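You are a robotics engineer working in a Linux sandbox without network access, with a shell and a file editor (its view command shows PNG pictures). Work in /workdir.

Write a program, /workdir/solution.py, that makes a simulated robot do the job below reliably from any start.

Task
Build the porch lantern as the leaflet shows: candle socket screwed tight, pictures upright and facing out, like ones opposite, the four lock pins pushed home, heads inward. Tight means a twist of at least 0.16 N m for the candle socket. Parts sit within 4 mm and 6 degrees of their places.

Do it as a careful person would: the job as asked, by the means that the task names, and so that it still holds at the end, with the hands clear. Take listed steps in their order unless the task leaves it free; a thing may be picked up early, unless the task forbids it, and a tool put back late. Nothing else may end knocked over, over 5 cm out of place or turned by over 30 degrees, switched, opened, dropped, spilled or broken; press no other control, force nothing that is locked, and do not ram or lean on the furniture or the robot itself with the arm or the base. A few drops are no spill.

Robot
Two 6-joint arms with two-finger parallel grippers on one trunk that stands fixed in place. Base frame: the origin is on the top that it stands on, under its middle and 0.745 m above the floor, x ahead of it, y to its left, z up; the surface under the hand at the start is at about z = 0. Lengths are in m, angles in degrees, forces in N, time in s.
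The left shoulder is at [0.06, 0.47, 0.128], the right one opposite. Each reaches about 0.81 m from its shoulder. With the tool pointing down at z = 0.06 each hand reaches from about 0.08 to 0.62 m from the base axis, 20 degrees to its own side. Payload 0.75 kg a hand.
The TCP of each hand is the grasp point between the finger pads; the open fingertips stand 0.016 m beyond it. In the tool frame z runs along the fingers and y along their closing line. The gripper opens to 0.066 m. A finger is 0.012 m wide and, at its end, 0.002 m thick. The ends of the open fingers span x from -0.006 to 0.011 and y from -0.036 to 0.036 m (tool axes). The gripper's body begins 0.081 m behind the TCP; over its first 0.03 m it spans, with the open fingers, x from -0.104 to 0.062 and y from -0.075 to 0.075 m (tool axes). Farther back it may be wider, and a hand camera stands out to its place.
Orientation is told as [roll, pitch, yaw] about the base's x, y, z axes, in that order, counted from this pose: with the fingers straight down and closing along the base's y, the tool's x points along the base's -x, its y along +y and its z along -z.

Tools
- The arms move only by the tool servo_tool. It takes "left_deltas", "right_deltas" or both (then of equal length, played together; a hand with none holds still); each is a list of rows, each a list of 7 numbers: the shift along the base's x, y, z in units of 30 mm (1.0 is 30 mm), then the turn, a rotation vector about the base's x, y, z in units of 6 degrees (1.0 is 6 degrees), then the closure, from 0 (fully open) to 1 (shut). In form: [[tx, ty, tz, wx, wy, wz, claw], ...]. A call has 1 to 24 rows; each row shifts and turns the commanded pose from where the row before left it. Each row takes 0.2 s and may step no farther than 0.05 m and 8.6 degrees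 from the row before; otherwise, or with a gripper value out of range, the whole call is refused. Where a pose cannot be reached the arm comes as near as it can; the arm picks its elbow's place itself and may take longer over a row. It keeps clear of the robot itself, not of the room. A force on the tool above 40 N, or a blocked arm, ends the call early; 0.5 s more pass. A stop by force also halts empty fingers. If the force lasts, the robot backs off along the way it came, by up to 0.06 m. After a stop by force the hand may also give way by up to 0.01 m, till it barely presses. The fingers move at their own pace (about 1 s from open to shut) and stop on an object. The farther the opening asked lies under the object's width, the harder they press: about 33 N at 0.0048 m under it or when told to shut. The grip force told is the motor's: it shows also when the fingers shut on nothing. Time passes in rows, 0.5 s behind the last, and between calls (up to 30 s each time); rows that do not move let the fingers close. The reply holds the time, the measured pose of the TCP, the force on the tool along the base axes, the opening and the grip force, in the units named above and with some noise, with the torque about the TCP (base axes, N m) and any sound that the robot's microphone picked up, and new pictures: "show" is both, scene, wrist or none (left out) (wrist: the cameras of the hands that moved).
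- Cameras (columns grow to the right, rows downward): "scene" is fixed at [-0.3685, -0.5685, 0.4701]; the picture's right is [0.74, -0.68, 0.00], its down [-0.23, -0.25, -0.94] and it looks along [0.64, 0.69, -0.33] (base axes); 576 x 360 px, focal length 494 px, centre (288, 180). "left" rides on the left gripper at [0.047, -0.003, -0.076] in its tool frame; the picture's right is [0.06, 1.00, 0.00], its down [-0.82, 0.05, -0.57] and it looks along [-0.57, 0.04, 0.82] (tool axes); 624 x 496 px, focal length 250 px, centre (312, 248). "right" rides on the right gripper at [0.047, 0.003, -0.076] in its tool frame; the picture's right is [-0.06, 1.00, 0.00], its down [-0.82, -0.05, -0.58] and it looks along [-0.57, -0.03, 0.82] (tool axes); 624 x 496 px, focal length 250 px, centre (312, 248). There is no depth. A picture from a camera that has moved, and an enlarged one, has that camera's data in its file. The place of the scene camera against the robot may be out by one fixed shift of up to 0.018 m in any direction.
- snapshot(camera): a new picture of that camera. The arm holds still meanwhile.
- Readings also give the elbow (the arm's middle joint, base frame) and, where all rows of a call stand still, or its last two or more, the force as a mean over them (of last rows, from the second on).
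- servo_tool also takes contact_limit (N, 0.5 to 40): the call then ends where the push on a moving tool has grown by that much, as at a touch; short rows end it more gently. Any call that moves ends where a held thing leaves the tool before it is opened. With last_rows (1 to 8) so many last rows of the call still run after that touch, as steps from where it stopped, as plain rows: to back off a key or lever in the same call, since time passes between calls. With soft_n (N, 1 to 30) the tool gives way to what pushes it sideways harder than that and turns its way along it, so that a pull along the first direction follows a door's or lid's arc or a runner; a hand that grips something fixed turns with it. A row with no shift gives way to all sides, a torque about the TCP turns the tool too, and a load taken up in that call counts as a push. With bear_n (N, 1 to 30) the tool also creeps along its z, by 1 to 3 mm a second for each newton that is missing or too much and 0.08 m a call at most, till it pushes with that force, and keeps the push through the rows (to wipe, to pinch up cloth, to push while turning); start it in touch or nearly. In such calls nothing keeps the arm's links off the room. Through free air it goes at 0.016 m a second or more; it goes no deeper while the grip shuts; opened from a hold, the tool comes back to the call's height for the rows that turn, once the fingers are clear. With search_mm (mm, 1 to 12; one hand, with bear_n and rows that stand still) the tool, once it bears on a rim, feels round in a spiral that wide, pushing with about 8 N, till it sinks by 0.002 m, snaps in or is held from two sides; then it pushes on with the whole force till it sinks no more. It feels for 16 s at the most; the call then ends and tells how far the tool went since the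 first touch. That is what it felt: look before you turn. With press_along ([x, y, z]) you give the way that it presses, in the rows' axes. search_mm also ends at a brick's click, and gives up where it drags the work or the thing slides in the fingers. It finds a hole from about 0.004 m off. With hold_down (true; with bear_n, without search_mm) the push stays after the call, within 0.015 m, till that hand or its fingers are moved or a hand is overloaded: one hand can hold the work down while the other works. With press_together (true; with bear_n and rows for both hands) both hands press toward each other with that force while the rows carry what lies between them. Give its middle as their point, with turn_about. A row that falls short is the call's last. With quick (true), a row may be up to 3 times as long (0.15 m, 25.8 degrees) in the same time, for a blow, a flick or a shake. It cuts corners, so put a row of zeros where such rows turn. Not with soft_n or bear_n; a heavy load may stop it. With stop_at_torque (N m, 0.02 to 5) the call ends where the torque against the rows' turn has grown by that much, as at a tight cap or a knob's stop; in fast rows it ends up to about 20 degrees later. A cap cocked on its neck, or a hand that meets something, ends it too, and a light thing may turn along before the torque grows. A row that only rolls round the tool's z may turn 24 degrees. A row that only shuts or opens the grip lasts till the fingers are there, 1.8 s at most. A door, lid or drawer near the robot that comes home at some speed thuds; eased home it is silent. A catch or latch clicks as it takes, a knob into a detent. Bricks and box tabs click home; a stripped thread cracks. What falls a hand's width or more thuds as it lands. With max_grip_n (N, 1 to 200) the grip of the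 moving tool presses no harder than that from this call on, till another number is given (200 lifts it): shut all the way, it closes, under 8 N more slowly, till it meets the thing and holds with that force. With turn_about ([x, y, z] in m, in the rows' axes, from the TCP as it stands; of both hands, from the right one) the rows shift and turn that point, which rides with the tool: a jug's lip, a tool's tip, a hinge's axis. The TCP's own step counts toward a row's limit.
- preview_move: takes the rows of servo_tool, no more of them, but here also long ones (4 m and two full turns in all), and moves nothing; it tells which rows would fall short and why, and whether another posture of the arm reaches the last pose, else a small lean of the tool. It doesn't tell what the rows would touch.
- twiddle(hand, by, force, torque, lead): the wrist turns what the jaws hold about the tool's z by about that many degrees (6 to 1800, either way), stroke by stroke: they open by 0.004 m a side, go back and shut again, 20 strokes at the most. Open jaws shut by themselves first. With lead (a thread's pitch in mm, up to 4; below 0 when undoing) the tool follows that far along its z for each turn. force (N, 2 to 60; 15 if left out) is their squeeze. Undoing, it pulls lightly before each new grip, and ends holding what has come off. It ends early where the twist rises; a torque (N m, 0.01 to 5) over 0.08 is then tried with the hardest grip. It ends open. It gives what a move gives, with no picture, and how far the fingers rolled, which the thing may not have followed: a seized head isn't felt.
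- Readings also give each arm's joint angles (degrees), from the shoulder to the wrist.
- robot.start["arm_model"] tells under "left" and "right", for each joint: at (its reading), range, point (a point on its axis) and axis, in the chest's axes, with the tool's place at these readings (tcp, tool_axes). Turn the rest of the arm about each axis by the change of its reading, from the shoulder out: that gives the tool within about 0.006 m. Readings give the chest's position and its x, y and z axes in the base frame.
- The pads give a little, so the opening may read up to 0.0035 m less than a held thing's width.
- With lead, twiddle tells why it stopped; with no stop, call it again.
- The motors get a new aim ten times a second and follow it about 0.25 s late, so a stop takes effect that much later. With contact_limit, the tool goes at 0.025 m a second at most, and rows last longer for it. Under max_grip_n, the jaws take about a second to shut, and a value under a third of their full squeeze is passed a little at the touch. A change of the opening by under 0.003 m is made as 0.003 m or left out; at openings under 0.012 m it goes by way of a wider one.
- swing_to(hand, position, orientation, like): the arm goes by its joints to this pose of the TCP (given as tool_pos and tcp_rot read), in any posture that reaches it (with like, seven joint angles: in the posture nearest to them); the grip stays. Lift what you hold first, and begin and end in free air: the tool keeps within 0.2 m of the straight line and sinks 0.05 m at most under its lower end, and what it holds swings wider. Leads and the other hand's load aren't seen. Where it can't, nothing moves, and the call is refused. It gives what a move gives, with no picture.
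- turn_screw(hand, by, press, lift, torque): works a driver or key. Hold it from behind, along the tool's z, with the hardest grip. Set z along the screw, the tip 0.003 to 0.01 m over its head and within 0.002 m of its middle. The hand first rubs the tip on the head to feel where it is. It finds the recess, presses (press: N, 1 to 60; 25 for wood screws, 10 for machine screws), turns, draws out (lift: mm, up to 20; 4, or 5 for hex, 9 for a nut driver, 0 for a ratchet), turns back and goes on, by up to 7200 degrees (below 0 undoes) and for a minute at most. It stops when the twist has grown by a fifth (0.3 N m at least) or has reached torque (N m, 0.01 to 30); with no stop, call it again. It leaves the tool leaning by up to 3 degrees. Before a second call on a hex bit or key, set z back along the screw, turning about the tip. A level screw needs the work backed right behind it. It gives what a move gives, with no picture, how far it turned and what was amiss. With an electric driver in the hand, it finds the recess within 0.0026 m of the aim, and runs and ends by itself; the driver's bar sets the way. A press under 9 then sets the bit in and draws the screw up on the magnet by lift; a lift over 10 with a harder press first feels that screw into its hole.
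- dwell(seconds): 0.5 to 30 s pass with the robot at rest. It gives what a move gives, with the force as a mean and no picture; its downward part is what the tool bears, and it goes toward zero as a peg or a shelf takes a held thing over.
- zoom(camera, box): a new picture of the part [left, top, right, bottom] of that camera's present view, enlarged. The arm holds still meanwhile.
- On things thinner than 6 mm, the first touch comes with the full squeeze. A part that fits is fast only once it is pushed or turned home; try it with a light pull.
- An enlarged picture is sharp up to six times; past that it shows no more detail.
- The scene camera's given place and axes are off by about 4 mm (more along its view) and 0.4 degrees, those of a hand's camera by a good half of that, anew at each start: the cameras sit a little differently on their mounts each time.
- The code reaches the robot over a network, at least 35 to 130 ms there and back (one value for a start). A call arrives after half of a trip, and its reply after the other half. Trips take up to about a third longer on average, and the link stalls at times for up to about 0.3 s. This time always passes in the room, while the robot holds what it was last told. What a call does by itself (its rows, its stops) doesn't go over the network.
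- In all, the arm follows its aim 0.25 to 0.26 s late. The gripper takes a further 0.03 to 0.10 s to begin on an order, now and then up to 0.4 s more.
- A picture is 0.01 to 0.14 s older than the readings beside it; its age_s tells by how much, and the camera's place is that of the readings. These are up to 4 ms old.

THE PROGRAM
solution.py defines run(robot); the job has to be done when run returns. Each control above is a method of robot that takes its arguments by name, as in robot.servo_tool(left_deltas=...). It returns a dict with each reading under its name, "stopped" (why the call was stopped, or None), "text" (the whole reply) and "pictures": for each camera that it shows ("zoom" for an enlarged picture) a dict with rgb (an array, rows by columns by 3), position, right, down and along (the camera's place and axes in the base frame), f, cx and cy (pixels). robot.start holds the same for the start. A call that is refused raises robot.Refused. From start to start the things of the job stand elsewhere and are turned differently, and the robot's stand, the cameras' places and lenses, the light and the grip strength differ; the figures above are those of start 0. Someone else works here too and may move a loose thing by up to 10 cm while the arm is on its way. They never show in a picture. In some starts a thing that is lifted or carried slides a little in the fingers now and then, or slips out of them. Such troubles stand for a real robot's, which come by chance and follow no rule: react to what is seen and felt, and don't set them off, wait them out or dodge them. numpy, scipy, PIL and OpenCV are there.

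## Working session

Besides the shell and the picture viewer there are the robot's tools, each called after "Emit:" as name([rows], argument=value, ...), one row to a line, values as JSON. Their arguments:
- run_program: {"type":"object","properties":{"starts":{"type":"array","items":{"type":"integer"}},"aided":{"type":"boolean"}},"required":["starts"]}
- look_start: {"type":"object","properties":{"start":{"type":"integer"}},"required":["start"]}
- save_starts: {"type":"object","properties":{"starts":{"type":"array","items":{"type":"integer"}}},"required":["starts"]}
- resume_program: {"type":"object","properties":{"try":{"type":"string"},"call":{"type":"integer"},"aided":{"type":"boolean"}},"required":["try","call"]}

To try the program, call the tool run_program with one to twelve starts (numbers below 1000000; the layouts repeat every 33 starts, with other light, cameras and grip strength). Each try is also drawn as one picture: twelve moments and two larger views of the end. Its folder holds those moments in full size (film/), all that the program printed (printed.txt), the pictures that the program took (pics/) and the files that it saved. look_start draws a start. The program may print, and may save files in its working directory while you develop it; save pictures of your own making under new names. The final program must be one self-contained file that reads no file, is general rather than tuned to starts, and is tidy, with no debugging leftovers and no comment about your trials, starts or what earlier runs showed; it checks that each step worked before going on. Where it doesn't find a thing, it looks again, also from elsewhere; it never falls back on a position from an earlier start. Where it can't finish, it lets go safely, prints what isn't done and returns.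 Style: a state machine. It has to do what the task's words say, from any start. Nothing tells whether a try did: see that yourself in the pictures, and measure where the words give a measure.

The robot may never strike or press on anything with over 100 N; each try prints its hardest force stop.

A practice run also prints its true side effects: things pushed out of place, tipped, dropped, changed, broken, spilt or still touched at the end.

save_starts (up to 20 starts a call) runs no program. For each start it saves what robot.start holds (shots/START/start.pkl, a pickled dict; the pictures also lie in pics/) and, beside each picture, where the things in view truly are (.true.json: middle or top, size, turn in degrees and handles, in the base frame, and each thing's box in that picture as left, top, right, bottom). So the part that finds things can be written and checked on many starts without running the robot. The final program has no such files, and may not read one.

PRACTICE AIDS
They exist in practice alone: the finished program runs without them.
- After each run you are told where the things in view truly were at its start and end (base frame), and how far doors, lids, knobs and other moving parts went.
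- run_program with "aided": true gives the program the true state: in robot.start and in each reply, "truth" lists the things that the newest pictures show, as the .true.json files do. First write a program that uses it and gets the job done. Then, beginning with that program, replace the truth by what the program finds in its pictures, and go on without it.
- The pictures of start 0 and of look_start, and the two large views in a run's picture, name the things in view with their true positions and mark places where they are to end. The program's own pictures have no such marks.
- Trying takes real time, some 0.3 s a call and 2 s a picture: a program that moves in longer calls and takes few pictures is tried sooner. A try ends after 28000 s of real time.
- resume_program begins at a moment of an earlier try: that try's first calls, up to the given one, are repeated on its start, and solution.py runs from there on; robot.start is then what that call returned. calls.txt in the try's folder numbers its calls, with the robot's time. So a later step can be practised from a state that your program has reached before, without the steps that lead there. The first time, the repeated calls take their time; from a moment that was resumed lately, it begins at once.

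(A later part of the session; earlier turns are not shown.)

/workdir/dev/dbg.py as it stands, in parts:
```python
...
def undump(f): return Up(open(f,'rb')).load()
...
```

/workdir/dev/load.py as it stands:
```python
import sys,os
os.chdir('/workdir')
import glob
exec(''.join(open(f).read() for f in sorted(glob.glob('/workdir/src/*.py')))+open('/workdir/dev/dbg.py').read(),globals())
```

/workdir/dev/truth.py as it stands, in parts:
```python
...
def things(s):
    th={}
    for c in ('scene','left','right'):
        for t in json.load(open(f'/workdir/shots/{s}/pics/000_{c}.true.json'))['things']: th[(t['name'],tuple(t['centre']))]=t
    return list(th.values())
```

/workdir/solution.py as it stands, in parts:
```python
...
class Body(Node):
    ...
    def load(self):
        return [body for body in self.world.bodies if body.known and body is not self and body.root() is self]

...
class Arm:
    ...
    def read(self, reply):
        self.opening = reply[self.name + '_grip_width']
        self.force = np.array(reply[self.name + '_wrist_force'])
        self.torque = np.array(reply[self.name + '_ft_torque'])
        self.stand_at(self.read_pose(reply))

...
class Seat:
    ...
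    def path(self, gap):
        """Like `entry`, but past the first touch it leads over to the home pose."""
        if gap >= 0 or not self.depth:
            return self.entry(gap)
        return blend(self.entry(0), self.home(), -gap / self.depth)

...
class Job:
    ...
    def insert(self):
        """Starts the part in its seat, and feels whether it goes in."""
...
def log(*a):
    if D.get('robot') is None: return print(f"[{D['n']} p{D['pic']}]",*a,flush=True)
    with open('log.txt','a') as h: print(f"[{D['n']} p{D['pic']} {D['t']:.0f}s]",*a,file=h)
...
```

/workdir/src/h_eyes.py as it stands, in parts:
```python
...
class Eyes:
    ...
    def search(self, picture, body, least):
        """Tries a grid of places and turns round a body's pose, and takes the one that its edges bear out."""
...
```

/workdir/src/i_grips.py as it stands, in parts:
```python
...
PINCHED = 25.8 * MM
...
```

```bash
cd /workdir; sed -n '152,200p;469,570p' runs/040_start413/log.txt | grep -v " mv \| grip \| doubt \| fit G" | cut -c1-300; grep " off \[" runs/040_start413/log.txt | cut -c1-200; tail -3 runs/040_start413/log.txt | cut -c1-700
```

```text
[200 p51 395s] == seek real 964 cpu 61
[209 p52 416s] right fit base 275 0.20 s2.4 BAD 41.6
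[209 p52 416s] right fit base 222 0.12 s3.4 BAD 60.0
[209 p52 416s] right fit base 221 0.13 s1.5 BAD 25.5
[209 p52 416s] right fit base 138 0.03 s0.5 BAD 2.4
[209 p52 416s] right fit base 223 0.43 s4.3 BAD 86.5
[209 p52 416s] right fit base 223 0.21 s4.6 BAD 82.7
[209 p52 416s] right fit base 213 0.02 s0.4 BAD 1.2
[209 p52 416s] right fit base 183 0.22 s4.1 BAD 76.5
[209 p52 416s] right fit base 133 0.06 s0.8 BAD 2.2
[209 p52 416s] right fit base 218 0.86 s2.8 52.5
[209 p52 416s] right fit base 217 0.72 s2.8 53.4
[209 p52 416s] right fit base 202 0.14 s3.1 BAD 43.5
[209 p52 416s] right fit base 183 0.22 s2.3 BAD 37.2
[209 p52 416s] right fit base 169 0.40 s3.0 BAD 60.7
[209 p52 416s] right fit base 217 0.87 s1.5 24.3
[209 p52 416s] right fit base 216 0.87 s1.5 26.1
[209 p52 416s] right fit base 168 0.40 s4.5 BAD 89.4
[209 p52 416s] right fit base 183 0.23 s2.2 BAD 40.0
[209 p52 416s] right fit base 217 0.83 s2.9 58.5
[209 p52 416s] right fit base 218 0.86 s3.1 59.3
[209 p52 416s] right fit base 262 0.03 s0.9 BAD 1.9
[209 p52 416s] o052 right z2.0 
[209 p52 416s] == choose real 1020 cpu 65
[209 p52 416s] == seek real 1020 cpu 65
[594 p82 997s] MOVE post0 left grip77 lean32 [  3.  -0. 115.] -> [406. -31.  34.] short0
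[598 p83 1008s] o083 left z1.7 Gpostholder 504 0.87 s1.3 0.6|post0 269 0.89 s1.1 0.5|frame 88 0.93 s1.0 0.5|post1 118 0.91 s0.2 0.0|post2 37 0.83 s0.6 0.2|post3 51 0.90 s0.7 0.2|postholder 98 0.91 s1.3 0.2|pin3 43 0.74 s0.5 0.2
[598 p83 1008s] left fit post0 180 0.89 s0.3 0.0
[598 p83 1008s] left fit post0 181 0.89 s0.2 0.0
[598 p83 1008s] left fit post0 264 0.90 s0.3 0.0
[598 p83 1008s] left fit post0 269 0.89 s0.3 0.1
[601 p84 1012s] o084 left z1.2 Gpostholder 385 0.88 s0.8 0.2|post0 273 0.87 s0.4 0.1|frame 45 0.95 s0.6 0.2|post1 104 0.92 s0.2 0.0|post2 25 0.86 s0.2 0.0|postholder 47 0.95 s0.6 0.1|pin3 37 0.77 s0.4 0.1
[601 p84 1012s] left fit post0 168 0.88 s0.3 0.1
[601 p84 1012s] left fit post0 179 0.86 s0.2 0.0
[601 p84 1012s] left fit post0 262 0.88 s0.3 0.0
[601 p84 1012s] left fit post0 273 0.87 s0.2 0.0
[601 p84 1012s] == grasp real 2048 cpu 131
[607 p84 1019s]  adv l left 0.2 (lat|left|F) 2.1|18.2|12 0.4|14.7|11 0.6|11.6|10 0.4|7.7|9 0.8|4.2|10 0.7|0.2|9 rot [-0.1  0.1  0.1] w 35.9
[609 p85 1020s] o085 left z1.1 Gpostholder 193 0.93 s0.3 0.1|post0 264 0.88 s0.8 1.0|frame 15 0.97 s0.5 0.2|post1 105 0.97 s0.2 0.1|post2 34 0.89 s0.2 0.0|postholder 30 0.96 s0.6 0.1|pin3 35 0.72 s0.6 0.1
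[618 p85 1030s]  adv l left 1.0 (lat|left|F) 1.8|37.0|6 1.8|31.0|6 0.4|25.2|7 0.4|21.1|6 0.4|16.0|7 1.6|11.2|7 1.5|7.7|7 0.4|1.5|7 0.5|1.0|5 rot [-0.   0.1  0.3] w 21.1
[619 p86 1030s] o086 left z1.1 Gpostholder 183 0.90 s0.9 0.2|post0 268 0.87 s0.2 0.1|frame 43 0.91 s0.3 0.1|post1 94 0.94 s0.4 0.1|post2 35 0.85 s0.3 0.1|postholder 26 0.86 s0.6 0.1|pin3 34 0.74 s0.4 0.1
[619 p86 1030s] == carry real 2084 cpu 132
[623 p86 1044s] == align real 2107 cpu 132
[624 p87 1044s] o087 left z1.1 Gbase 61 0.85 s1.3 0.5|Gpanelholder 214 0.66 s2.0 0.9|base 61 0.85 s1.3 0.5|post0 257 0.87 s0.2 0.1|panelholder 97 0.63 s2.1 0.8|panel0 36 0.77 s1.1 0.4|panel1 36 0.90 s0.9 0.3|panel2 40 0.71 s1.1 0.3
[625 p88 1044s] o088 scene z3.6 Gbase 156 0.08 s2.5 BAD 1.6|Gpanelholder 410 0.17 s1.6 BAD 2.5|base 31 0.23 s0.5 BAD 0.4|post0 163 0.25 s1.3 BAD 1.4|panelholder 64 0.13 s1.0 BAD 0.4|panel0 106 0.20 s0.7 BAD 0.5|panel1 82 0.43 s4.0 BAD 2.1|panel2 83 0.10 s2.4 BAD 2.2|panel3 68 0.26 s1.2 BAD 0.4|candl
[625 p88 1044s] FAILED align the base is not where it was
[625 p88 1044s] == recover real 2114 cpu 134
[627 p88 1048s]  adv l left 0.9 (lat|left|F) 1.2|0.9|6 rot [ 0.2  0.1 -0.1] w 21.1
[628 p88 1049s] == choose real 2120 cpu 134
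[628 p88 1049s] == seek real 2120 cpu 134
[636 p89 1067s] o089 right z2.4 
[636 p89 1067s] == choose real 2160 cpu 139
[636 p89 1067s] == seek real 2160 cpu 139
[641 p90 1082s] o090 right z2.3 panel0 99 0.96 s0.3 0.1|panel1 96 0.93 s0.5 0.2|panel2 96 0.98 s0.6 0.2|panel3 99 0.96 s0.5 0.2
[641 p90 1082s] == choose real 2196 cpu 145
[641 p90 1082s] PLAN 1.0 post0 left grip77 lean32 [  3.  -0. 115.] -> [407. -31.  34.] short0 1s
[641 p90 1082s] == carry real 2202 cpu 146
[646 p90 1101s] == align real 2219 cpu 146
[647 p91 1101s] o091 left z1.1 Gbase 66 0.82 s1.0 0.9|Gpanelholder 203 0.66 s1.4 0.4|base 66 0.82 s1.1 0.9|post0 258 0.87 s0.3 0.1|panelholder 95 0.69 s1.6 0.9|panel0 32 0.79 s0.8 0.4|panel1 33 0.95 s1.4 0.6|panel2 35 0.65 s1.8 0.6
[648 p92 1101s] o092 scene z3.7 Gbase 154 0.09 s2.0 BAD 1.1|Gpanelholder 413 0.17 s2.8 BAD 3.9|base 31 0.16 s0.6 BAD 0.3|post0 164 0.26 s1.8 BAD 1.8|panelholder 67 0.23 s2.0 BAD 1.0|panel0 109 0.16 s1.0 BAD 0.8|panel1 85 0.46 s2.5 BAD 1.6|panel2 84 0.10 s2.6 BAD 2.4|panel3 70 0.31 s2.0 BAD 2.1|candl
[83 p30 173s] left off [ 0.22 -0.02 -0.14 -1.35  0.67  1.49] sh [ 1.6 -1.6  0.3 -0.1  0.2 -0. ] cam [-1.2  1.1 -0.9  0.3 -0.2 -0.1]
[83 p30 173s] right off [ 0.42 -0.17  0.11 -1.18 -0.9   2.05] sh [-3.3 -3.5  0.4  0.1  0.2 -0. ] cam [-0.5  0.6 -1.7  0.2 -0.2 -0.1]
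[809 p119 1490s] left off [ 0.41  0.1  -0.22 -1.34  0.71  1.56] sh [ 0.3 -2.6 -0.4 -0.2  0.   0. ] cam [-0.9  1.5 -0.5  0.4 -0.2 -0.1]
[809 p119 1490s] right off [ 0.46 -0.27  0.14 -1.15 -0.89  1.97] sh [-2.5 -3.4  0.5 -0.   0.2 -0. ] cam [-0.7  0.8 -1.9  0.2 -0.2 -0.1]
[809 p119 1490s] right off [ 0.46 -0.27  0.14 -1.15 -0.89  1.97] sh [-2.5 -3.4  0.5 -0.   0.2 -0. ] cam [-0.7  0.8 -1.9  0.2 -0.2 -0.1]
[809 p119 1490s] base [339  24  21] 6; frame [335 454  22] 28; socket [339  24  48] 6; candle [339  24  86] 6; postholder [445 269  15] 9; panelholder [ 357 -144   13] -80; leaflet [624  21 132] -1; post0 [267 368 310] 154; post1 [483 242 105] 9; post2 [473 306 105] 9; post3 [408 296 105] -81; panel0 [ 295 -155   77] -80; panel1 [ 332 -148   76] -80; panel2 [ 375 -140   77] -80; panel3 [ 426 -131   77] -80; pin0 [121  52   8] 174; pin1 [143 130   8] 16; pin2 [ 58 169   8] 36; pin3 [245 322   8] -160
[809 p119 1490s] END None real 2862 cpu 225
```

```bash
cd /workdir; grep -H "robot's body" runs/0[34]*_start*/log.txt | awk -F: '{print $1}' | uniq -c; grep -h -A1 "robot's body" runs/039_start35[67]/log.txt runs/040_start425/log.txt | grep " mv " | cut -c1-150; cat > /tmp/t6.py <<'EOF'
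exec(open('/workdir/dev/load.py').read())
sys.path.insert(0,'dev');from truth import things
o=[]
for s in range(33):
    try: th=things(s)
    except Exception as e: continue
    for t in th:
        r=min(np.hypot(t['centre'][0]-.06,t['centre'][1]-y) for y in(.47,-.47))
        if r<.165:o.append((round(r*1e3),s,t['name'],t['centre'][:2],t.get('yaw',t.get('turn'))))
for x in sorted(set(map(str,o))):print(x)
import re
v=[]
for f in glob.glob('runs/040_start*/log.txt'):
    for l in open(f):
        if ' scene z' in l:
            fs=[x.split() for x in l.split(' ',6)[6].split('|') if x.strip() and x[0]!='G']
            n=sum(int(x[1]) for x in fs)
            if n: v.append((round(sum(int(x[1])*float(x[2]) for x in fs)/n,2),n,f[14:17],l.split()[3]))
print(len(v),sorted(v)[:40],np.percentile([x[0] for x in v],[10,50,90]))
EOF
python /tmp/t6.py; grep -rl "preview_move" dev/*.py runs/*/solution.py 2>/dev/null | head -3
```

```text
      1 runs/034_start4/log.txt
      2 runs/034_start6/log.txt
      1 runs/034_start9/log.txt
      8 runs/036_start64/log.txt
      2 runs/039_start356/log.txt
      2 runs/039_start357/log.txt
      8 runs/040_start425/log.txt
[125 p49 272s]  mv l 27  at [188.4 380.7 101.7] miss [ -4.8 -14.7  -0.2] [-0.8  9.9 -9.5] F [-0.2, -1.7, -0.9] Mz 0.01 w 65.9 eq [-0.3, 1.6, -2.4, -3.
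[130 p49 280s]  mv l 23  at [149.5 367.6  85.8] miss [29.4 69.9 -6.6] [ 88.9 -20.5 140.7] F [2.3, -1.4, -1.5] Mz 0.01 w 65.9 eq [-16.2, -3.2, -2.3, 34
[134 p44 281s]  mv l 16  at [118.3 335.1 100.9] miss [ 6.6 -0.4  2.6] [ 2.1 -1.5  2.2] F [-0.2, 0.5, -1.8] Mz -0.01 w 66.0 eq [0.0, -0.6, -1.1, 1.0, -
[139 p44 289s]  mv l 20  at [145.2 386.9  87.4] miss [ -57.8 -131.1  -11.3] [ 72.9 -53.  141.5] F [0.0, -0.1, -1.5] Mz 0.04 w 66.0 eq [-12.5, -0.0, 0.
[1744 p291 2496s]  mv l 4  at [172.9 400.3  48.8] miss [4.5 0.3 4.9] [ 0.2 -0.2  0.3] F [0.5, -0.1, -2.4] Mz -0.01 w 28.2 eq [0.3, -0.3, -1.1, 0.3, 1.
[1753 p292 2508s]  mv l 4  at [172.3 399.6  49.2] miss [ 3.8 -0.5  5.3] [0. 0. 0.] F [0.5, 0.5, -5.4] Mz 0.02 w 28.2 eq [0.1, -0.3, -1.2, 0.2, 1.5, -0
[1762 p293 2523s]  mv l 4  at [151.5 372.9  45.4] miss [ 2.  -5.5  5.4] [-0.1  0.   0.2] F [-3.2, 4.4, -1.1] Mz -0.04 w 25.0 eq [-0.0, -0.1, -1.5, -0.
[1771 p294 2536s]  mv l 4  at [151.9 371.   49.6] miss [ 2.3 -7.5  9.5] [ 0.1 -0.2  0. ] F [-1.5, 3.1, -0.5] Mz -0.01 w 25.0 eq [-0.5, -0.4, -2.2, -0.
[1780 p295 2549s]  mv l 4  at [151.7 370.7  52.3] miss [ 2.2 -7.7 12.3] [-0.1  0.1 -0.1] F [-1.9, 2.2, -1.7] Mz -0.02 w 25.0 eq [-0.3, -1.0, -2.4, -0.
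[1789 p296 2563s]  mv l 4  at [172.2 399.6  49. ] miss [ 3.8 -0.6  5.1] [-0.2 -0.   0.1] F [0.6, -0.5, -1.3] Mz -0.04 w 28.2 eq [0.3, -0.3, -1.1, 0.0,
[1798 p297 2576s]  mv l 4  at [172.8 400.4  49. ] miss [4.3 0.2 5.1] [-0.3 -0.3  0.1] F [0.7, 0.5, -2.4] Mz -0.03 w 28.2 eq [0.6, -0.5, -1.0, 0.1, 1.2
(122, 22, 'lock pin', [0.065, 0.348], -43.0)
(122, 28, 'lock pin', [0.182, 0.472], 8.0)
(126, 27, 'lock pin', [0.064, 0.344], -5.0)
(128, 29, 'lock pin', [0.156, 0.386], 95.0)
(136, 4, 'lock pin', [0.184, 0.527], 65.0)
(142, 1, 'lock pin', [0.193, 0.42], 95.0)
(143, 7, 'lock pin', [0.195, 0.423], -13.0)
(147, 2, 'lock pin', [0.203, 0.435], -24.0)
(148, 27, 'lock pin', [0.181, 0.555], -144.0)
(150, 19, 'lock pin', [0.168, 0.574], 41.0)
(152, 31, 'lock pin', [0.012, 0.326], -99.0)
(153, 32, 'lock pin', [0.213, 0.477], -60.0)
(154, 26, 'lock pin', [0.21, 0.436], -2.0)
398 [(0.12, 459, '413', 'o057'), (0.13, 460, '413', 'o056'), (0.19, 723, '413', 'o100'), (0.19, 732, '413', 'o096'), (0.19, 733, '413', 'o104'), (0.19, 740, '413', 'o114'), (0.2, 721, '413', 'o088'), (0.2, 744, '413', 'o119'), (0.2, 746, '413', 'o109'), (0.22, 728, '413', 'o092'), (0.36, 508, '413', 'o047'), (0.49, 439, '413', 'o048'), (0.57, 847, '398', 'o096'), (0.58, 741, '398', 'o095'), (0.62, 524, '422', 'o184'), (0.63, 414, '403', 'o227'), (0.63, 536, '403', 'o228'), (0.66, 508, '403', 'o199'), (0.68, 13, '403', 'o148'), (0.68, 64, '403', 'o096'), (0.68, 667, '425', 'o076'), (0.68, 1244, '398', 'o109'), (0.7, 707, '425', 'o077'), (0.7, 1190, '398', 'o108'), (0.72, 222, '412', 'o200'), (0.72, 415, '412', 'o201'), (0.72, 814, '425', 'o092'), (0.72, 851, '425', 'o091'), (0.73, 812, '422', 'o063'), (0.73, 973, '409', 'o056'), (0.73, 981, '403', 'o171'), (0.74, 351, '396', 'o272'), (0.74, 360, '414', 'o212'), (0.74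, 565, '416', 'o054'), (0.74, 845, '412', 'o194'), (0.74, 855, '409', 'o052'), (0.74, 888, '409', 'o067'), (0.74, 1047, '422', 'o151'), (0.74, 1250, '414', 'o237'), (0.75, 28, '403', 'o078')] [0.75 0.84 0.89]
runs/005_start0/solution.py
runs/029_start3/solution.py
runs/037_start0/solution.py
```

```bash
cd /workdir; grep -n "FAILED\|MOVE pin\|SEATED pin\|STOPPED" runs/040_start422/log.txt | cut -c1-190; for s in 396 398 409 412 416 424; do echo $s; grep -n "FAILED verify" -B14 runs/040_start$s/log.txt | grep "FAILED\|== pinch\|== press\| grip \|SEATED" | cut -c1-130; done
```

```text
208:[348 p69 622s] STOPPED servo_tool stopped in row 7 (left hand): the torque grew by the amount asked; the commanded pose is now the measured one
989:[1304 p234 2052s] MOVE pin3 left grip55 lean24 [-7. -2. 26.] -> [424.  47. 186.] short17
1000:[1328 p236 2091s] FAILED grasp the fingers did not close on the pin
1005:[1330 p236 2093s] MOVE pin1 left grip47 lean-24 [-17.   0.  20.] -> [424.  47. 186.] short0
1059:[1401 p251 2193s] SEATED pin1 [-3.3  0.1  0.1 -0.5 -1.4 -0. ] dd 0.38 fast False base [361.6  97.5] 3.2
1060:[1401 p251 2193s] FAILED verify the pin stands 3 mm out
1064:[1403 p251 2196s] MOVE pin1 left grip lean32 [ 1. -3. 27.] -> [425.  47. 186.] short0
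1079:[1433 p254 2244s] SEATED pin1 [-0.3 -0.1  0.2 -0.3 -1.1 -1.5] dd 0.23 fast True base [361.7  97.7] 3.2
1083:[1433 p254 2244s] MOVE pin3 left grip53 lean8 [-7.  1. 25.] -> [311.  34. 186.] short17
1088:[1439 p256 2259s] FAILED approach the pin is not where it was
1108:[1450 p259 2280s] MOVE pin3 right grip69 lean32 [-7.  3. 26.] -> [311.  35. 186.] short17
1157:[1518 p272 2371s] SEATED pin3 [-20.2   0.1  -0.   -1.6   0.2  -0.9] dd 0.35 fast False base [361.2  97.4] 3.2
1160:[1518 p272 2371s] MOVE pin3 left grip lean16 [ 9. -0. 26.] -> [310.  34. 186.] short0
1175:[1549 p275 2426s] SEATED pin3 [-0.4 -0.2 -0.1 -0.8 -0.8 -0.6] dd 0.23 fast True base [361.2  97.4] 3.1
1179:[1549 p275 2426s] MOVE pin2 left grip28 lean8 [-9.  0. 21.] -> [412. 160. 186.] short12
1224:[1608 p285 2508s] FAILED verify the pin is not in its seat
1230:[1610 p285 2514s] MOVE pin0 left grip22 lean-32 [-0.  0. 19.] -> [300. 151. 186.] short17
1278:[1674 p296 2614s] FAILED verify the pin is not in its seat
1284:[1676 p296 2618s] MOVE pin2 left grip53 lean8 [-7.  1. 25.] -> [300. 151. 186.] short17
1322:[1724 p306 2705s] STOPPED servo_tool stopped in row 2 (left hand): the force on the tool passed its limit at 40 N (the readings are from after the stop); the commanded pose is now the m
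1325:[1724 p306 2705s] FAILED insert the pin did not go in
1372:[1771 p317 2776s] SEATED pin2 [-18.2  -0.5  -0.1   2.3   0.1   0.2] dd 0.34 fast False base [362.3  99.5] 2.1
1375:[1771 p317 2776s] MOVE pin2 left grip lean0 [ 8. -2. 24.] -> [414. 162. 186.] short0
1390:[1798 p320 2831s] SEATED pin2 [-0.6 -0.4  0.1 -0.2 -1.7 -0.4] dd 0.23 fast True base [362.3  99.4] 2.1
1394:[1798 p320 2831s] MOVE pin0 left grip52 lean0 [-7.  2. 24.] -> [300. 151. 186.] short17
1443:[1860 p333 2913s] SEATED pin0 [-18.5   0.3   0.2   0.   -0.3   0.3] dd 0.36 fast False base [362.1  99.4] 2.2
1446:[1860 p333 2913s] MOVE pin0 left grip lean0 [ 8.  2. 24.] -> [300. 151. 186.] short0
1461:[1888 p336 2960s] SEATED pin0 [-0.4 -0.4  0.   0.9 -0.9 -0.5] dd 0.25 fast True base [362.1  99.4] 2.1
396
1038-[1324 p246 1994s] == pinch real 3592 cpu 313
1040-[1335 p246 2006s]  grip r 46.5 -> 46.0 0.0 shift [-0.   0.  -0.4]
1041-[1337 p246 2010s]  grip r 0.0 -> 39.4 23.0 shift [-0.  -0.2 -0. ]
1042-[1338 p246 2012s]  grip r 53.4 -> 53.4 0.1 shift [-0.  -0.3 -0.2]
1046-[1346 p247 2019s] SEATED pin3 [-13.8   0.1   0.   -1.2   1.4   0.3] dd 0.24 fast False base [328.4  33.7] 8.4
1047:[1346 p247 2019s] FAILED verify the pin stands 14 mm out
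398
1083-[1375 p264 2118s] == pinch real 3836 cpu 332
1085-[1388 p264 2133s]  grip r 46.4 -> 46.0 0.1 shift [ 0.3  0.5 -0.3]
1086-[1390 p264 2137s]  grip r 0.0 -> 39.5 19.8 shift [ 0.  -0.2 -0. ]
1087-[1391 p264 2140s]  grip r 53.5 -> 53.6 0.2 shift [-0.3  0.3  0.2]
1091-[1399 p265 2147s] SEATED pin1 [-9.8 -0.3  0.1 -1.1  0.1  0.1] dd 0.26 fast False base [381.8  27.3] 81.3
1092:[1399 p265 2147s] FAILED verify the pin stands 10 mm out
1177-[1526 p283 2327s]  grip r 52.4 -> 52.1 0.1 shift [0.3 0.1 0.4]
1182-[1532 p285 2333s] == pinch real 4167 cpu 358
1184-[1542 p285 2345s]  grip r 40.4 -> 40.7 0.9 shift [ 0.4  0.6 -4.5]
1185-[1544 p285 2348s]  grip r 0.0 -> 39.5 20.5 shift [-0.3  0.1  0.1]
1186-[1545 p285 2350s]  grip r 53.5 -> 53.6 0.1 shift [ 0.2 -0.1 -0. ]
1190-[1553 p286 2357s] SEATED pin0 [-13.8   0.2  -0.3  -0.6   0.6  -0.1] dd 0.25 fast False base [381.7  27. ] 81.4
1191:[1553 p286 2357s] FAILED verify the pin stands 14 mm out
409
1044-[1352 p232 2062s]  grip r 55.4 -> 55.0 0.1 shift [-0.1 -0.4  0.1]
1049-[1359 p234 2074s] == pinch real 3924 cpu 323
1051-[1367 p234 2084s]  grip r 43.4 -> 43.0 0.0 shift [ 0.3 -0.3 -4.3]
1052-[1369 p234 2093s]  grip r 0.0 -> 37.7 29.6 shift [-0.3 -0.4  0.4]
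1053-[1370 p234 2095s]  grip r 51.7 -> 51.7 0.1 shift [ 1.8 -1.8 -1.5]
1057-[1377 p235 2101s] SEATED pin0 [-11.9  -0.3  -0.1   1.9   0.6   2.1] dd 0.24 fast False base [249.   21.3] 20.8
1058:[1377 p235 2101s] FAILED verify the pin stands 12 mm out
412
1102-[1433 p250 2139s] == pinch real 3841 cpu 334
1104-[1440 p250 2148s]  grip l 38.4 -> 38.8 0.1 shift [-0.2  0.1  0.1]
1105-[1442 p250 2152s]  grip l 0.0 -> 0.0 26.1 shift [ 1.8 -0.8  2.9]
1106-[1443 p250 2153s]  grip l 14.0 -> 14.0 0.4 shift [ 0.1  0.4 -0.3]
1110-[1449 p251 2158s] SEATED pin3 [-1.6 -0.   0.2  1.5 -1.4  0.9] dd 0.22 fast False base [331.3  28.3] 60.2
1111:[1449 p251 2158s] FAILED verify the pin stands 2 mm out
416
1154-[1469 p258 2271s] == press real 3984 cpu 347
1158-[1474 p258 2276s]  grip l 20.0 -> 19.8 0.0 shift [ 1.4  0.7 -0.2]
1162:[1481 p259 2282s] FAILED verify the pin is not in its seat
1221-[1545 p271 2372s]  grip l 60.0 -> 59.8 0.0 shift [0.4 0.1 0. ]
1226-[1551 p273 2380s] == pinch real 4175 cpu 370
1228-[1560 p273 2390s]  grip l 48.0 -> 47.8 0.1 shift [ 0.6 -0.2 -0.7]
1229-[1562 p273 2400s]  grip l 0.0 -> 32.4 32.8 shift [-0.2  0.5  0.4]
1230-[1563 p273 2402s]  grip l 46.4 -> 46.0 0.1 shift [ 0.5  2.1 -2.3]
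1234-[1570 p274 2408s] SEATED pin2 [-6.5  0.4 -0.2  1.  -0.8 -1.7] dd 0.22 fast False base [315.8  22.3] 87.1
1235:[1570 p274 2408s] FAILED verify the pin stands 7 mm out
424
1105-[1436 p245 2112s] == press real 3822 cpu 324
1109-[1442 p245 2118s]  grip l 20.0 -> 20.0 0.1 shift [ 0.   0.  -0.1]
1113-[1449 p246 2124s] SEATED pin2 [-3.6 -0.2  0.  -0.3 -1.2 -0.1] dd 0.81 fast False base [323.7  75.8] 0.1
1114:[1449 p246 2124s] FAILED verify the pin stands 4 mm out
```

```bash
cd /workdir; cat > /tmp/t7.py <<'EOF'
exec(open('/workdir/dev/load.py').read())
import re
rows=[]
for f in sorted(glob.glob('runs/039_start*/log.txt')+glob.glob('runs/040_start*/log.txt')):
    L=open(f).read().split('\n')
    for i,l in enumerate(L):
        if '== pinch' in l:
            n=int(l[1:].split()[0]);job,_,_=undump(f.replace('log.txt',f's{n:04d}_pinch.pkl'))
            g=job.move.grip;blk=L[i+1:i+12]
            adv=[x for x in blk if ' adv ' in x][0];left=float(re.search(r'left (\S+)',adv).group(1));lat=adv.split(' rot')[0].split()[-1]
            gs=[x for x in blk if ' grip ' in x]
            if len(gs)<2: continue
            sh=[np.array(re.search(r'\[([^\]]*)\]$',x).group(1).split(),float) for x in gs[:2]]
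            res=float(re.search(r'-> (\S+)',gs[1]).group(1))
            # pose after closing from moves.txt is not indexed; use logged values only
            rows.append((f[5:8],f[14:17],job.move.arm.name[0],g.lean,round((g.width-PINCHED)*1e3),left,lat,sh[0][2],sh[1][2],res))
for r in rows:
    if not 24<r[-1]<25.6 : print('BAD',r)
for b in('039','040'):
    ok=[r for r in rows if r[0]==b and 24<r[-1]<25.6];print(b,len(ok),[(r[2],r[3],r[5],r[7]) for r in ok])
EOF
python /tmp/t7.py | sed 's/np.float64//g' | cut -c1-1500; sed -n '1179,1224p' runs/040_start422/log.txt | grep "adv\|doubt\|==" | tail -12 | cut -c1-260;  sed -n '1230,1325p' runs/040_start422/log.txt | grep "adv\|doubt\|FAILED\|== press\|== insert" | cut -c1-300 | tail -34
```

```text
BAD ('039', '338', 'l', 24, 18, 0.3, '0.7|0.3|2', (0.1), (1.0), 0.0)
BAD ('039', '341', 'l', 24, 17, -1.7, '0.8|-1.7|3', (0.3), (-0.2), 0.0)
BAD ('039', '341', 'l', 32, 10, 0.5, '0.5|0.5|0', (-1.1), (1.9), 0.0)
BAD ('039', '353', 'l', 16, 12, 0.6, '0.4|0.6|2', (0.1), (0.2), 0.0)
BAD ('039', '354', 'l', 0, 12, -0.1, '0.7|-0.1|7', (1.5), (1.2), 0.0)
BAD ('040', '396', 'r', 32, 19, -1.3, '1.5|-1.3|4', (-0.4), (-0.0), 39.4)
BAD ('040', '398', 'r', 40, 19, -1.2, '1.0|-1.2|2', (-0.3), (-0.0), 39.5)
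BAD ('040', '398', 'r', 16, 13, -1.5, '0.4|-1.5|4', (-4.5), (0.1), 39.5)
BAD ('040', '409', 'r', 24, 16, 0.8, '0.0|0.8|3', (-4.3), (0.4), 37.7)
BAD ('040', '409', 'r', 16, 12, -1.5, '0.3|-1.5|-1', (-1.7), (-0.2), 25.6)
BAD ('040', '412', 'l', 32, 11, 0.1, '0.9|0.1|1', (0.1), (2.9), 0.0)
BAD ('040', '416', 'l', 32, 20, -0.2, '0.2|-0.2|4', (-0.7), (0.4), 32.4)
039 35 [('l', 32, -1.6, (-1.9)), ('l', 0, 0.1, (0.2)), ('l', 0, -1.0, (0.1)), ('l', 16, 0.2, (0.1)), ('l', 24, -0.2, (-3.8)), ('l', 0, -0.2, (0.2)), ('l', 0, -0.5, (0.1)), ('l', 0, -0.3, (-1.5)), ('l', 16, 0.3, (-3.3)), ('l', 0, 0.9, (-0.9)), ('l', 0, 1.1, (-0.8)), ('l', 32, -2.3, (0.2)), ('l', 8, 0.6, (-1.3)), ('l', 0, 0.0, (0.1)), ('l', 0, -0.3, (-1.0)), ('l', 32, 0.9, (-0.8)), ('l', 0, 0.2, (-0.4)), ('l', 0, 0.4, (-0.5)), ('l', 0, -0.3, (-0.3)), ('l', 16, -0.2, (-0.5)), ('l', 0, 1.2, (0.1)), ('l', 24, -0.2, (-0.9)), ('l', 16, -0.5, (-0.5)), ('l', 16, 0.1, (-0.1)), ('l', 0, 0.8, (-1.2)), ('l', 0, 1.0, (-0.0)), ('l', 0, 0.3, (-0.8)), ('l', 0, 0.7, (-0.7)), ('r', 24, 0.5, (-3.7)), ('r', 0, 0.8, (0.2)), ('l', 0, -0.5, (0.0)), ('l', 0, -0.4, (-0.1)), ('l', 24, 0.4, (-0.3)), ('l', 16, -0.4, (0.1)), ('l', 0, -0.1, (-0.3))]
040 42 [('r', 40, -0.5, (-0.1)), ('r', 8, -2.2, (-0.3)), ('l', 0, 0.7, (-1.2)), ('l', 0, -0.7, (-0.6)), ('r', -40, -1.7, (-0.2)), ('r', 8, -1.0, (0.1)), ('l', 24, -0.3, (-0.1)), ('l', 0, 0.8, (-0.2)), ('l', -24, -1.1, (-0.2)), ('l', 16, 0.1, (-1.8)), ('l', 8, 0.4, (-0.3)), ('l', 0, -0.4, (-0.2)), ('r', 0, 0.1, (0.2)), ('l', 0, 1.1, (0.0)), ('l', 0, -1.8, (-1.1)), ('l', -24, -0.2, (-2.7)), ('l', 40, 1.0, (-0.4)), ('r', 8, -0.5, (0.3)), ('l', 0, 0.4, (0.3)), ('l', 16, -0.9, (-2.6)), ('l', 56, 0.1, (-0.5)), ('l', 0, -2.2, (0.1)), ('l', 0, -0.7, (-2.0)), ('r', 24, -0.1, (-1.7)), ('r', 0, 0.9, (-0.3)), ('l',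 8, 1.0, (0.1)), ('l', 24, 0.7, (-0.9)), ('l', 32, -0.9, (-0.3)), ('l', 16, 1.1, (-0.3)), ('l', 0, -0.1, (0.0)), ('l', 0, 0.4, (0.0)), ('l', 24, 0.7, (-2.7)), ('l', 8, 0.7, (-0.1)), ('l', 8, 0.4, (0.2)), ('l', 0, 0.5, (0.2)), ('l', 24, -6.2, (0.1)), ('r', 40, 1.1, (1.2)), ('l', 8, -0.1, (0.0)), ('r', 0, 0.1, (-1.2)), ('r', 8, 0.7, (-0.3)), ('l', 16, -3.1, (0.1)), ('l', 0, -1.1, (0.2))]
[1583 p283 2482s]  doubt 0.24 miss [[-8.3, -0.8, 0.3]] inhand [ 1.4  0.7 -0.3 -0.1  1.   0.1]
[1583 p283 2482s]  doubt 0.24 miss [[-8.3, -0.8, 0.3]] inhand [ 1.4  0.7 -0.3 -0.1  1.   0.1]
[1583 p283 2482s]  doubt 0.24 miss [[-8.3, -0.8, 0.3]] inhand [ 1.4  0.7 -0.3 -0.1  1.   0.1]
[1583 p283 2482s]  doubt 0.24 miss [[-8.3, -0.8, 0.3]] inhand [ 1.4  0.7 -0.3 -0.1  1.   0.1]
[1583 p283 2482s]  doubt 0.24 miss [[-8.3, -0.8, 0.3]] inhand [ 1.4  0.7 -0.3 -0.1  1.   0.1]
[1595 p283 2496s]  adv l left 0.2 (lat|left|F) 1.6|14.4|-5 1.0|12.9|-3 1.8|12.1|-1 3.1|11.1|7 3.1|10.1|9 1.2|7.8|11 1.6|5.9|12 1.4|4.1|12 1.0|3.3|11 1.4|1.9|12 1.5|0.8|13 1.7|0.2|13 rot [-0.2 -0.  -0.4] w 10.9
[1595 p283 2496s]  doubt 0.31 miss [[6.9, -1.2, 0.7]] inhand [ 1.4  0.7 -0.3 -0.1  1.   0.1]
[1595 p283 2496s] == press real 4511 cpu 380
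[1600 p283 2502s]  adv l left 0.8 (lat|left|F) 3.0|5.8|14 4.6|4.4|17 5.4|3.2|18 5.5|1.9|20 5.3|0.8|4 rot [-0.6  0.6 -1.9] w 10.9
[1600 p283 2502s] == release real 4523 cpu 380
[1606 p283 2508s]  adv l left -0.3 (lat|left|F) 0.5|17.9|7 1.0|9.3|9 1.2|3.8|11 0.4|-0.3|7 rot [-0.2 -0.4  0.3] w 19.8
[1606 p283 2508s] == verify real 4533 cpu 380
[1647 p294 2585s]  doubt 0.28 miss [[-0.4, -6.6, 3.9]] inhand [-1.3 -0.6  1.2 -0.1 -0.   0. ]
[1647 p294 2585s] == insert real 4655 cpu 398
[1650 p294 2589s]  adv l left 0.5 (lat|left|F) 1.2|3.2|2 0.8|2.2|4 1.2|0.5|4 rot [ 0.  -0.1  0.1] w 10.9
[1651 p295 2589s]  doubt 0.24 miss [[0.5, -8.7, 0.4]] inhand [-1.3 -0.6  1.2 -0.2 -0.   0.1]
[1651 p295 2589s]  doubt 0.24 miss [[0.5, -8.7, 0.4]] inhand [-1.3 -0.6  1.2 -0.2 -0.   0.1]
[1651 p295 2589s]  doubt 0.24 miss [[0.5, -8.7, 0.4]] inhand [-1.3 -0.6  1.2 -0.2 -0.   0.1]
[1651 p295 2589s]  doubt 0.24 miss [[0.5, -8.7, 0.4]] inhand [-1.3 -0.6  1.2 -0.2 -0.   0.1]
[1651 p295 2589s]  doubt 0.24 miss [[0.5, -8.7, 0.4]] inhand [-1.3 -0.6  1.2 -0.2 -0.   0.1]
[1663 p295 2603s]  adv l left 0.6 (lat|left|F) 1.1|14.7|5 0.9|14.5|8 0.3|13.2|8 0.3|11.8|9 0.7|9.4|8 0.4|8.9|8 0.4|7.2|10 0.5|5.7|9 0.7|4.8|9 0.3|3.3|9 0.4|1.3|8 0.9|0.6|11 rot [-0.4  0.1 -0.3] w 10.9
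[1663 p295 2603s]  doubt 0.30 miss [[-1.1, 6.4, 0.1]] inhand [-1.3 -0.6  1.2 -0.2 -0.   0.1]
[1663 p295 2603s] == press real 4701 cpu 400
[1665 p295 2605s]  adv l left 0.8 (lat|left|F) 1.9|1.2|13 2.0|0.8|14 rot [-0.6  0.  -0.6] w 10.9
[1673 p295 2614s]  adv l left -0.7 (lat|left|F) 1.9|24.0|4 3.0|19.6|6 1.6|13.5|5 1.3|7.3|6 1.5|1.3|5 0.7|-0.7|5 rot [0.1 0.2 0.3] w 19.8
[1674 p296 2614s] FAILED verify the pin is not in its seat
[1694 p298 2656s]  adv l left 0.9 (lat|left|F) 0.9|17.7|11 0.3|14.0|10 0.6|10.1|10 0.4|6.2|9 0.4|3.2|8 1.0|0.9|7 rot [ 0.   0.  -0.3] w 27.8
[1699 p299 2662s]  adv l left -4.2 (lat|left|F) 1.8|13.1|8 0.9|3.7|7 0.2|-4.2|9 rot [-0.6 -0.5  0.5] w 12.8
[1706 p301 2683s]  doubt 1.27 miss [[-0.5, -10.0, 13.6]] inhand [ 0.5 -1.5 -1.8 -4.   0.2 -0.4]
[1708 p303 2683s]  doubt 0.24 miss [[0.0, -9.8, 14.8]] inhand [ 0.5 -2.1 -0.9 -4.1 -0.1 -0.3]
[1708 p303 2683s]  doubt 0.24 miss [[0.0, -9.8, 14.8]] inhand [ 0.5 -2.1 -0.9 -4.1 -0.1 -0.3]
[1708 p303 2683s]  doubt 0.24 miss [[0.0, -9.8, 14.8]] inhand [ 0.5 -2.1 -0.9 -4.1 -0.1 -0.3]
[1708 p303 2683s]  doubt 0.24 miss [[0.0, -9.8, 14.8]] inhand [ 0.5 -2.1 -0.9 -4.1 -0.1 -0.3]
[1708 p303 2683s]  doubt 0.24 miss [[0.0, -9.8, 14.8]] inhand [ 0.5 -2.1 -0.9 -4.1 -0.1 -0.3]
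[1708 p303 2683s]  doubt 0.24 miss [[0.0, -9.8, 14.8]] inhand [ 0.5 -2.1 -0.9 -4.1 -0.1 -0.3]
[1708 p303 2683s] == insert real 4815 cpu 417
[1719 p303 2698s]  adv l left 13.5 (lat|left|F) 0.5|14.6|9 0.4|14.5|12 0.3|14.3|11 0.6|14.2|10 0.6|13.9|17 1.1|13.8|10 0.9|13.7|16 0.9|13.5|14 0.7|13.7|13 0.7|13.6|20 0.5|13.5|21 rot [-0.4 -0.3 -0. ] w 12.8
[1720 p304 2698s]  doubt 0.95 miss [[-1.7, -9.3, 13.6]] inhand [ 0.7 -1.5 -1.  -3.9 -0.5  0.2]
[1721 p305 2698s]  doubt 0.88 miss [[-1.9, -9.2, 13.5]] inhand [ 0.7 -1.5 -1.2 -4.  -0.6  0.4]
[1722 p306 2698s]  doubt 0.88 miss [[-1.9, -9.2, 13.5]] inhand [ 0.7 -1.5 -1.2 -4.  -0.6  0.4]
[1722 p306 2698s]  doubt 0.88 miss [[-1.9, -9.2, 13.5]] inhand [ 0.7 -1.5 -1.2 -4.  -0.6  0.4]
[1722 p306 2698s]  doubt 0.88 miss [[-1.9, -9.2, 13.5]] inhand [ 0.7 -1.5 -1.2 -4.  -0.6  0.4]
[1722 p306 2698s]  doubt 0.88 miss [[-1.9, -9.2, 13.5]] inhand [ 0.7 -1.5 -1.2 -4.  -0.6  0.4]
[1724 p306 2705s]  adv l left 15.3 (lat|left|F) 12.0|15.3|-0 11.2|15.1|-2 rot [-0.9 -0.6  0.2] w 13.1
[1724 p306 2705s]  doubt 0.89 miss [[0.6, -8.1, 11.0]] inhand [ 0.7 -1.5 -1.2 -4.  -0.6  0.4]
[1724 p306 2705s] FAILED insert the pin did not go in
```

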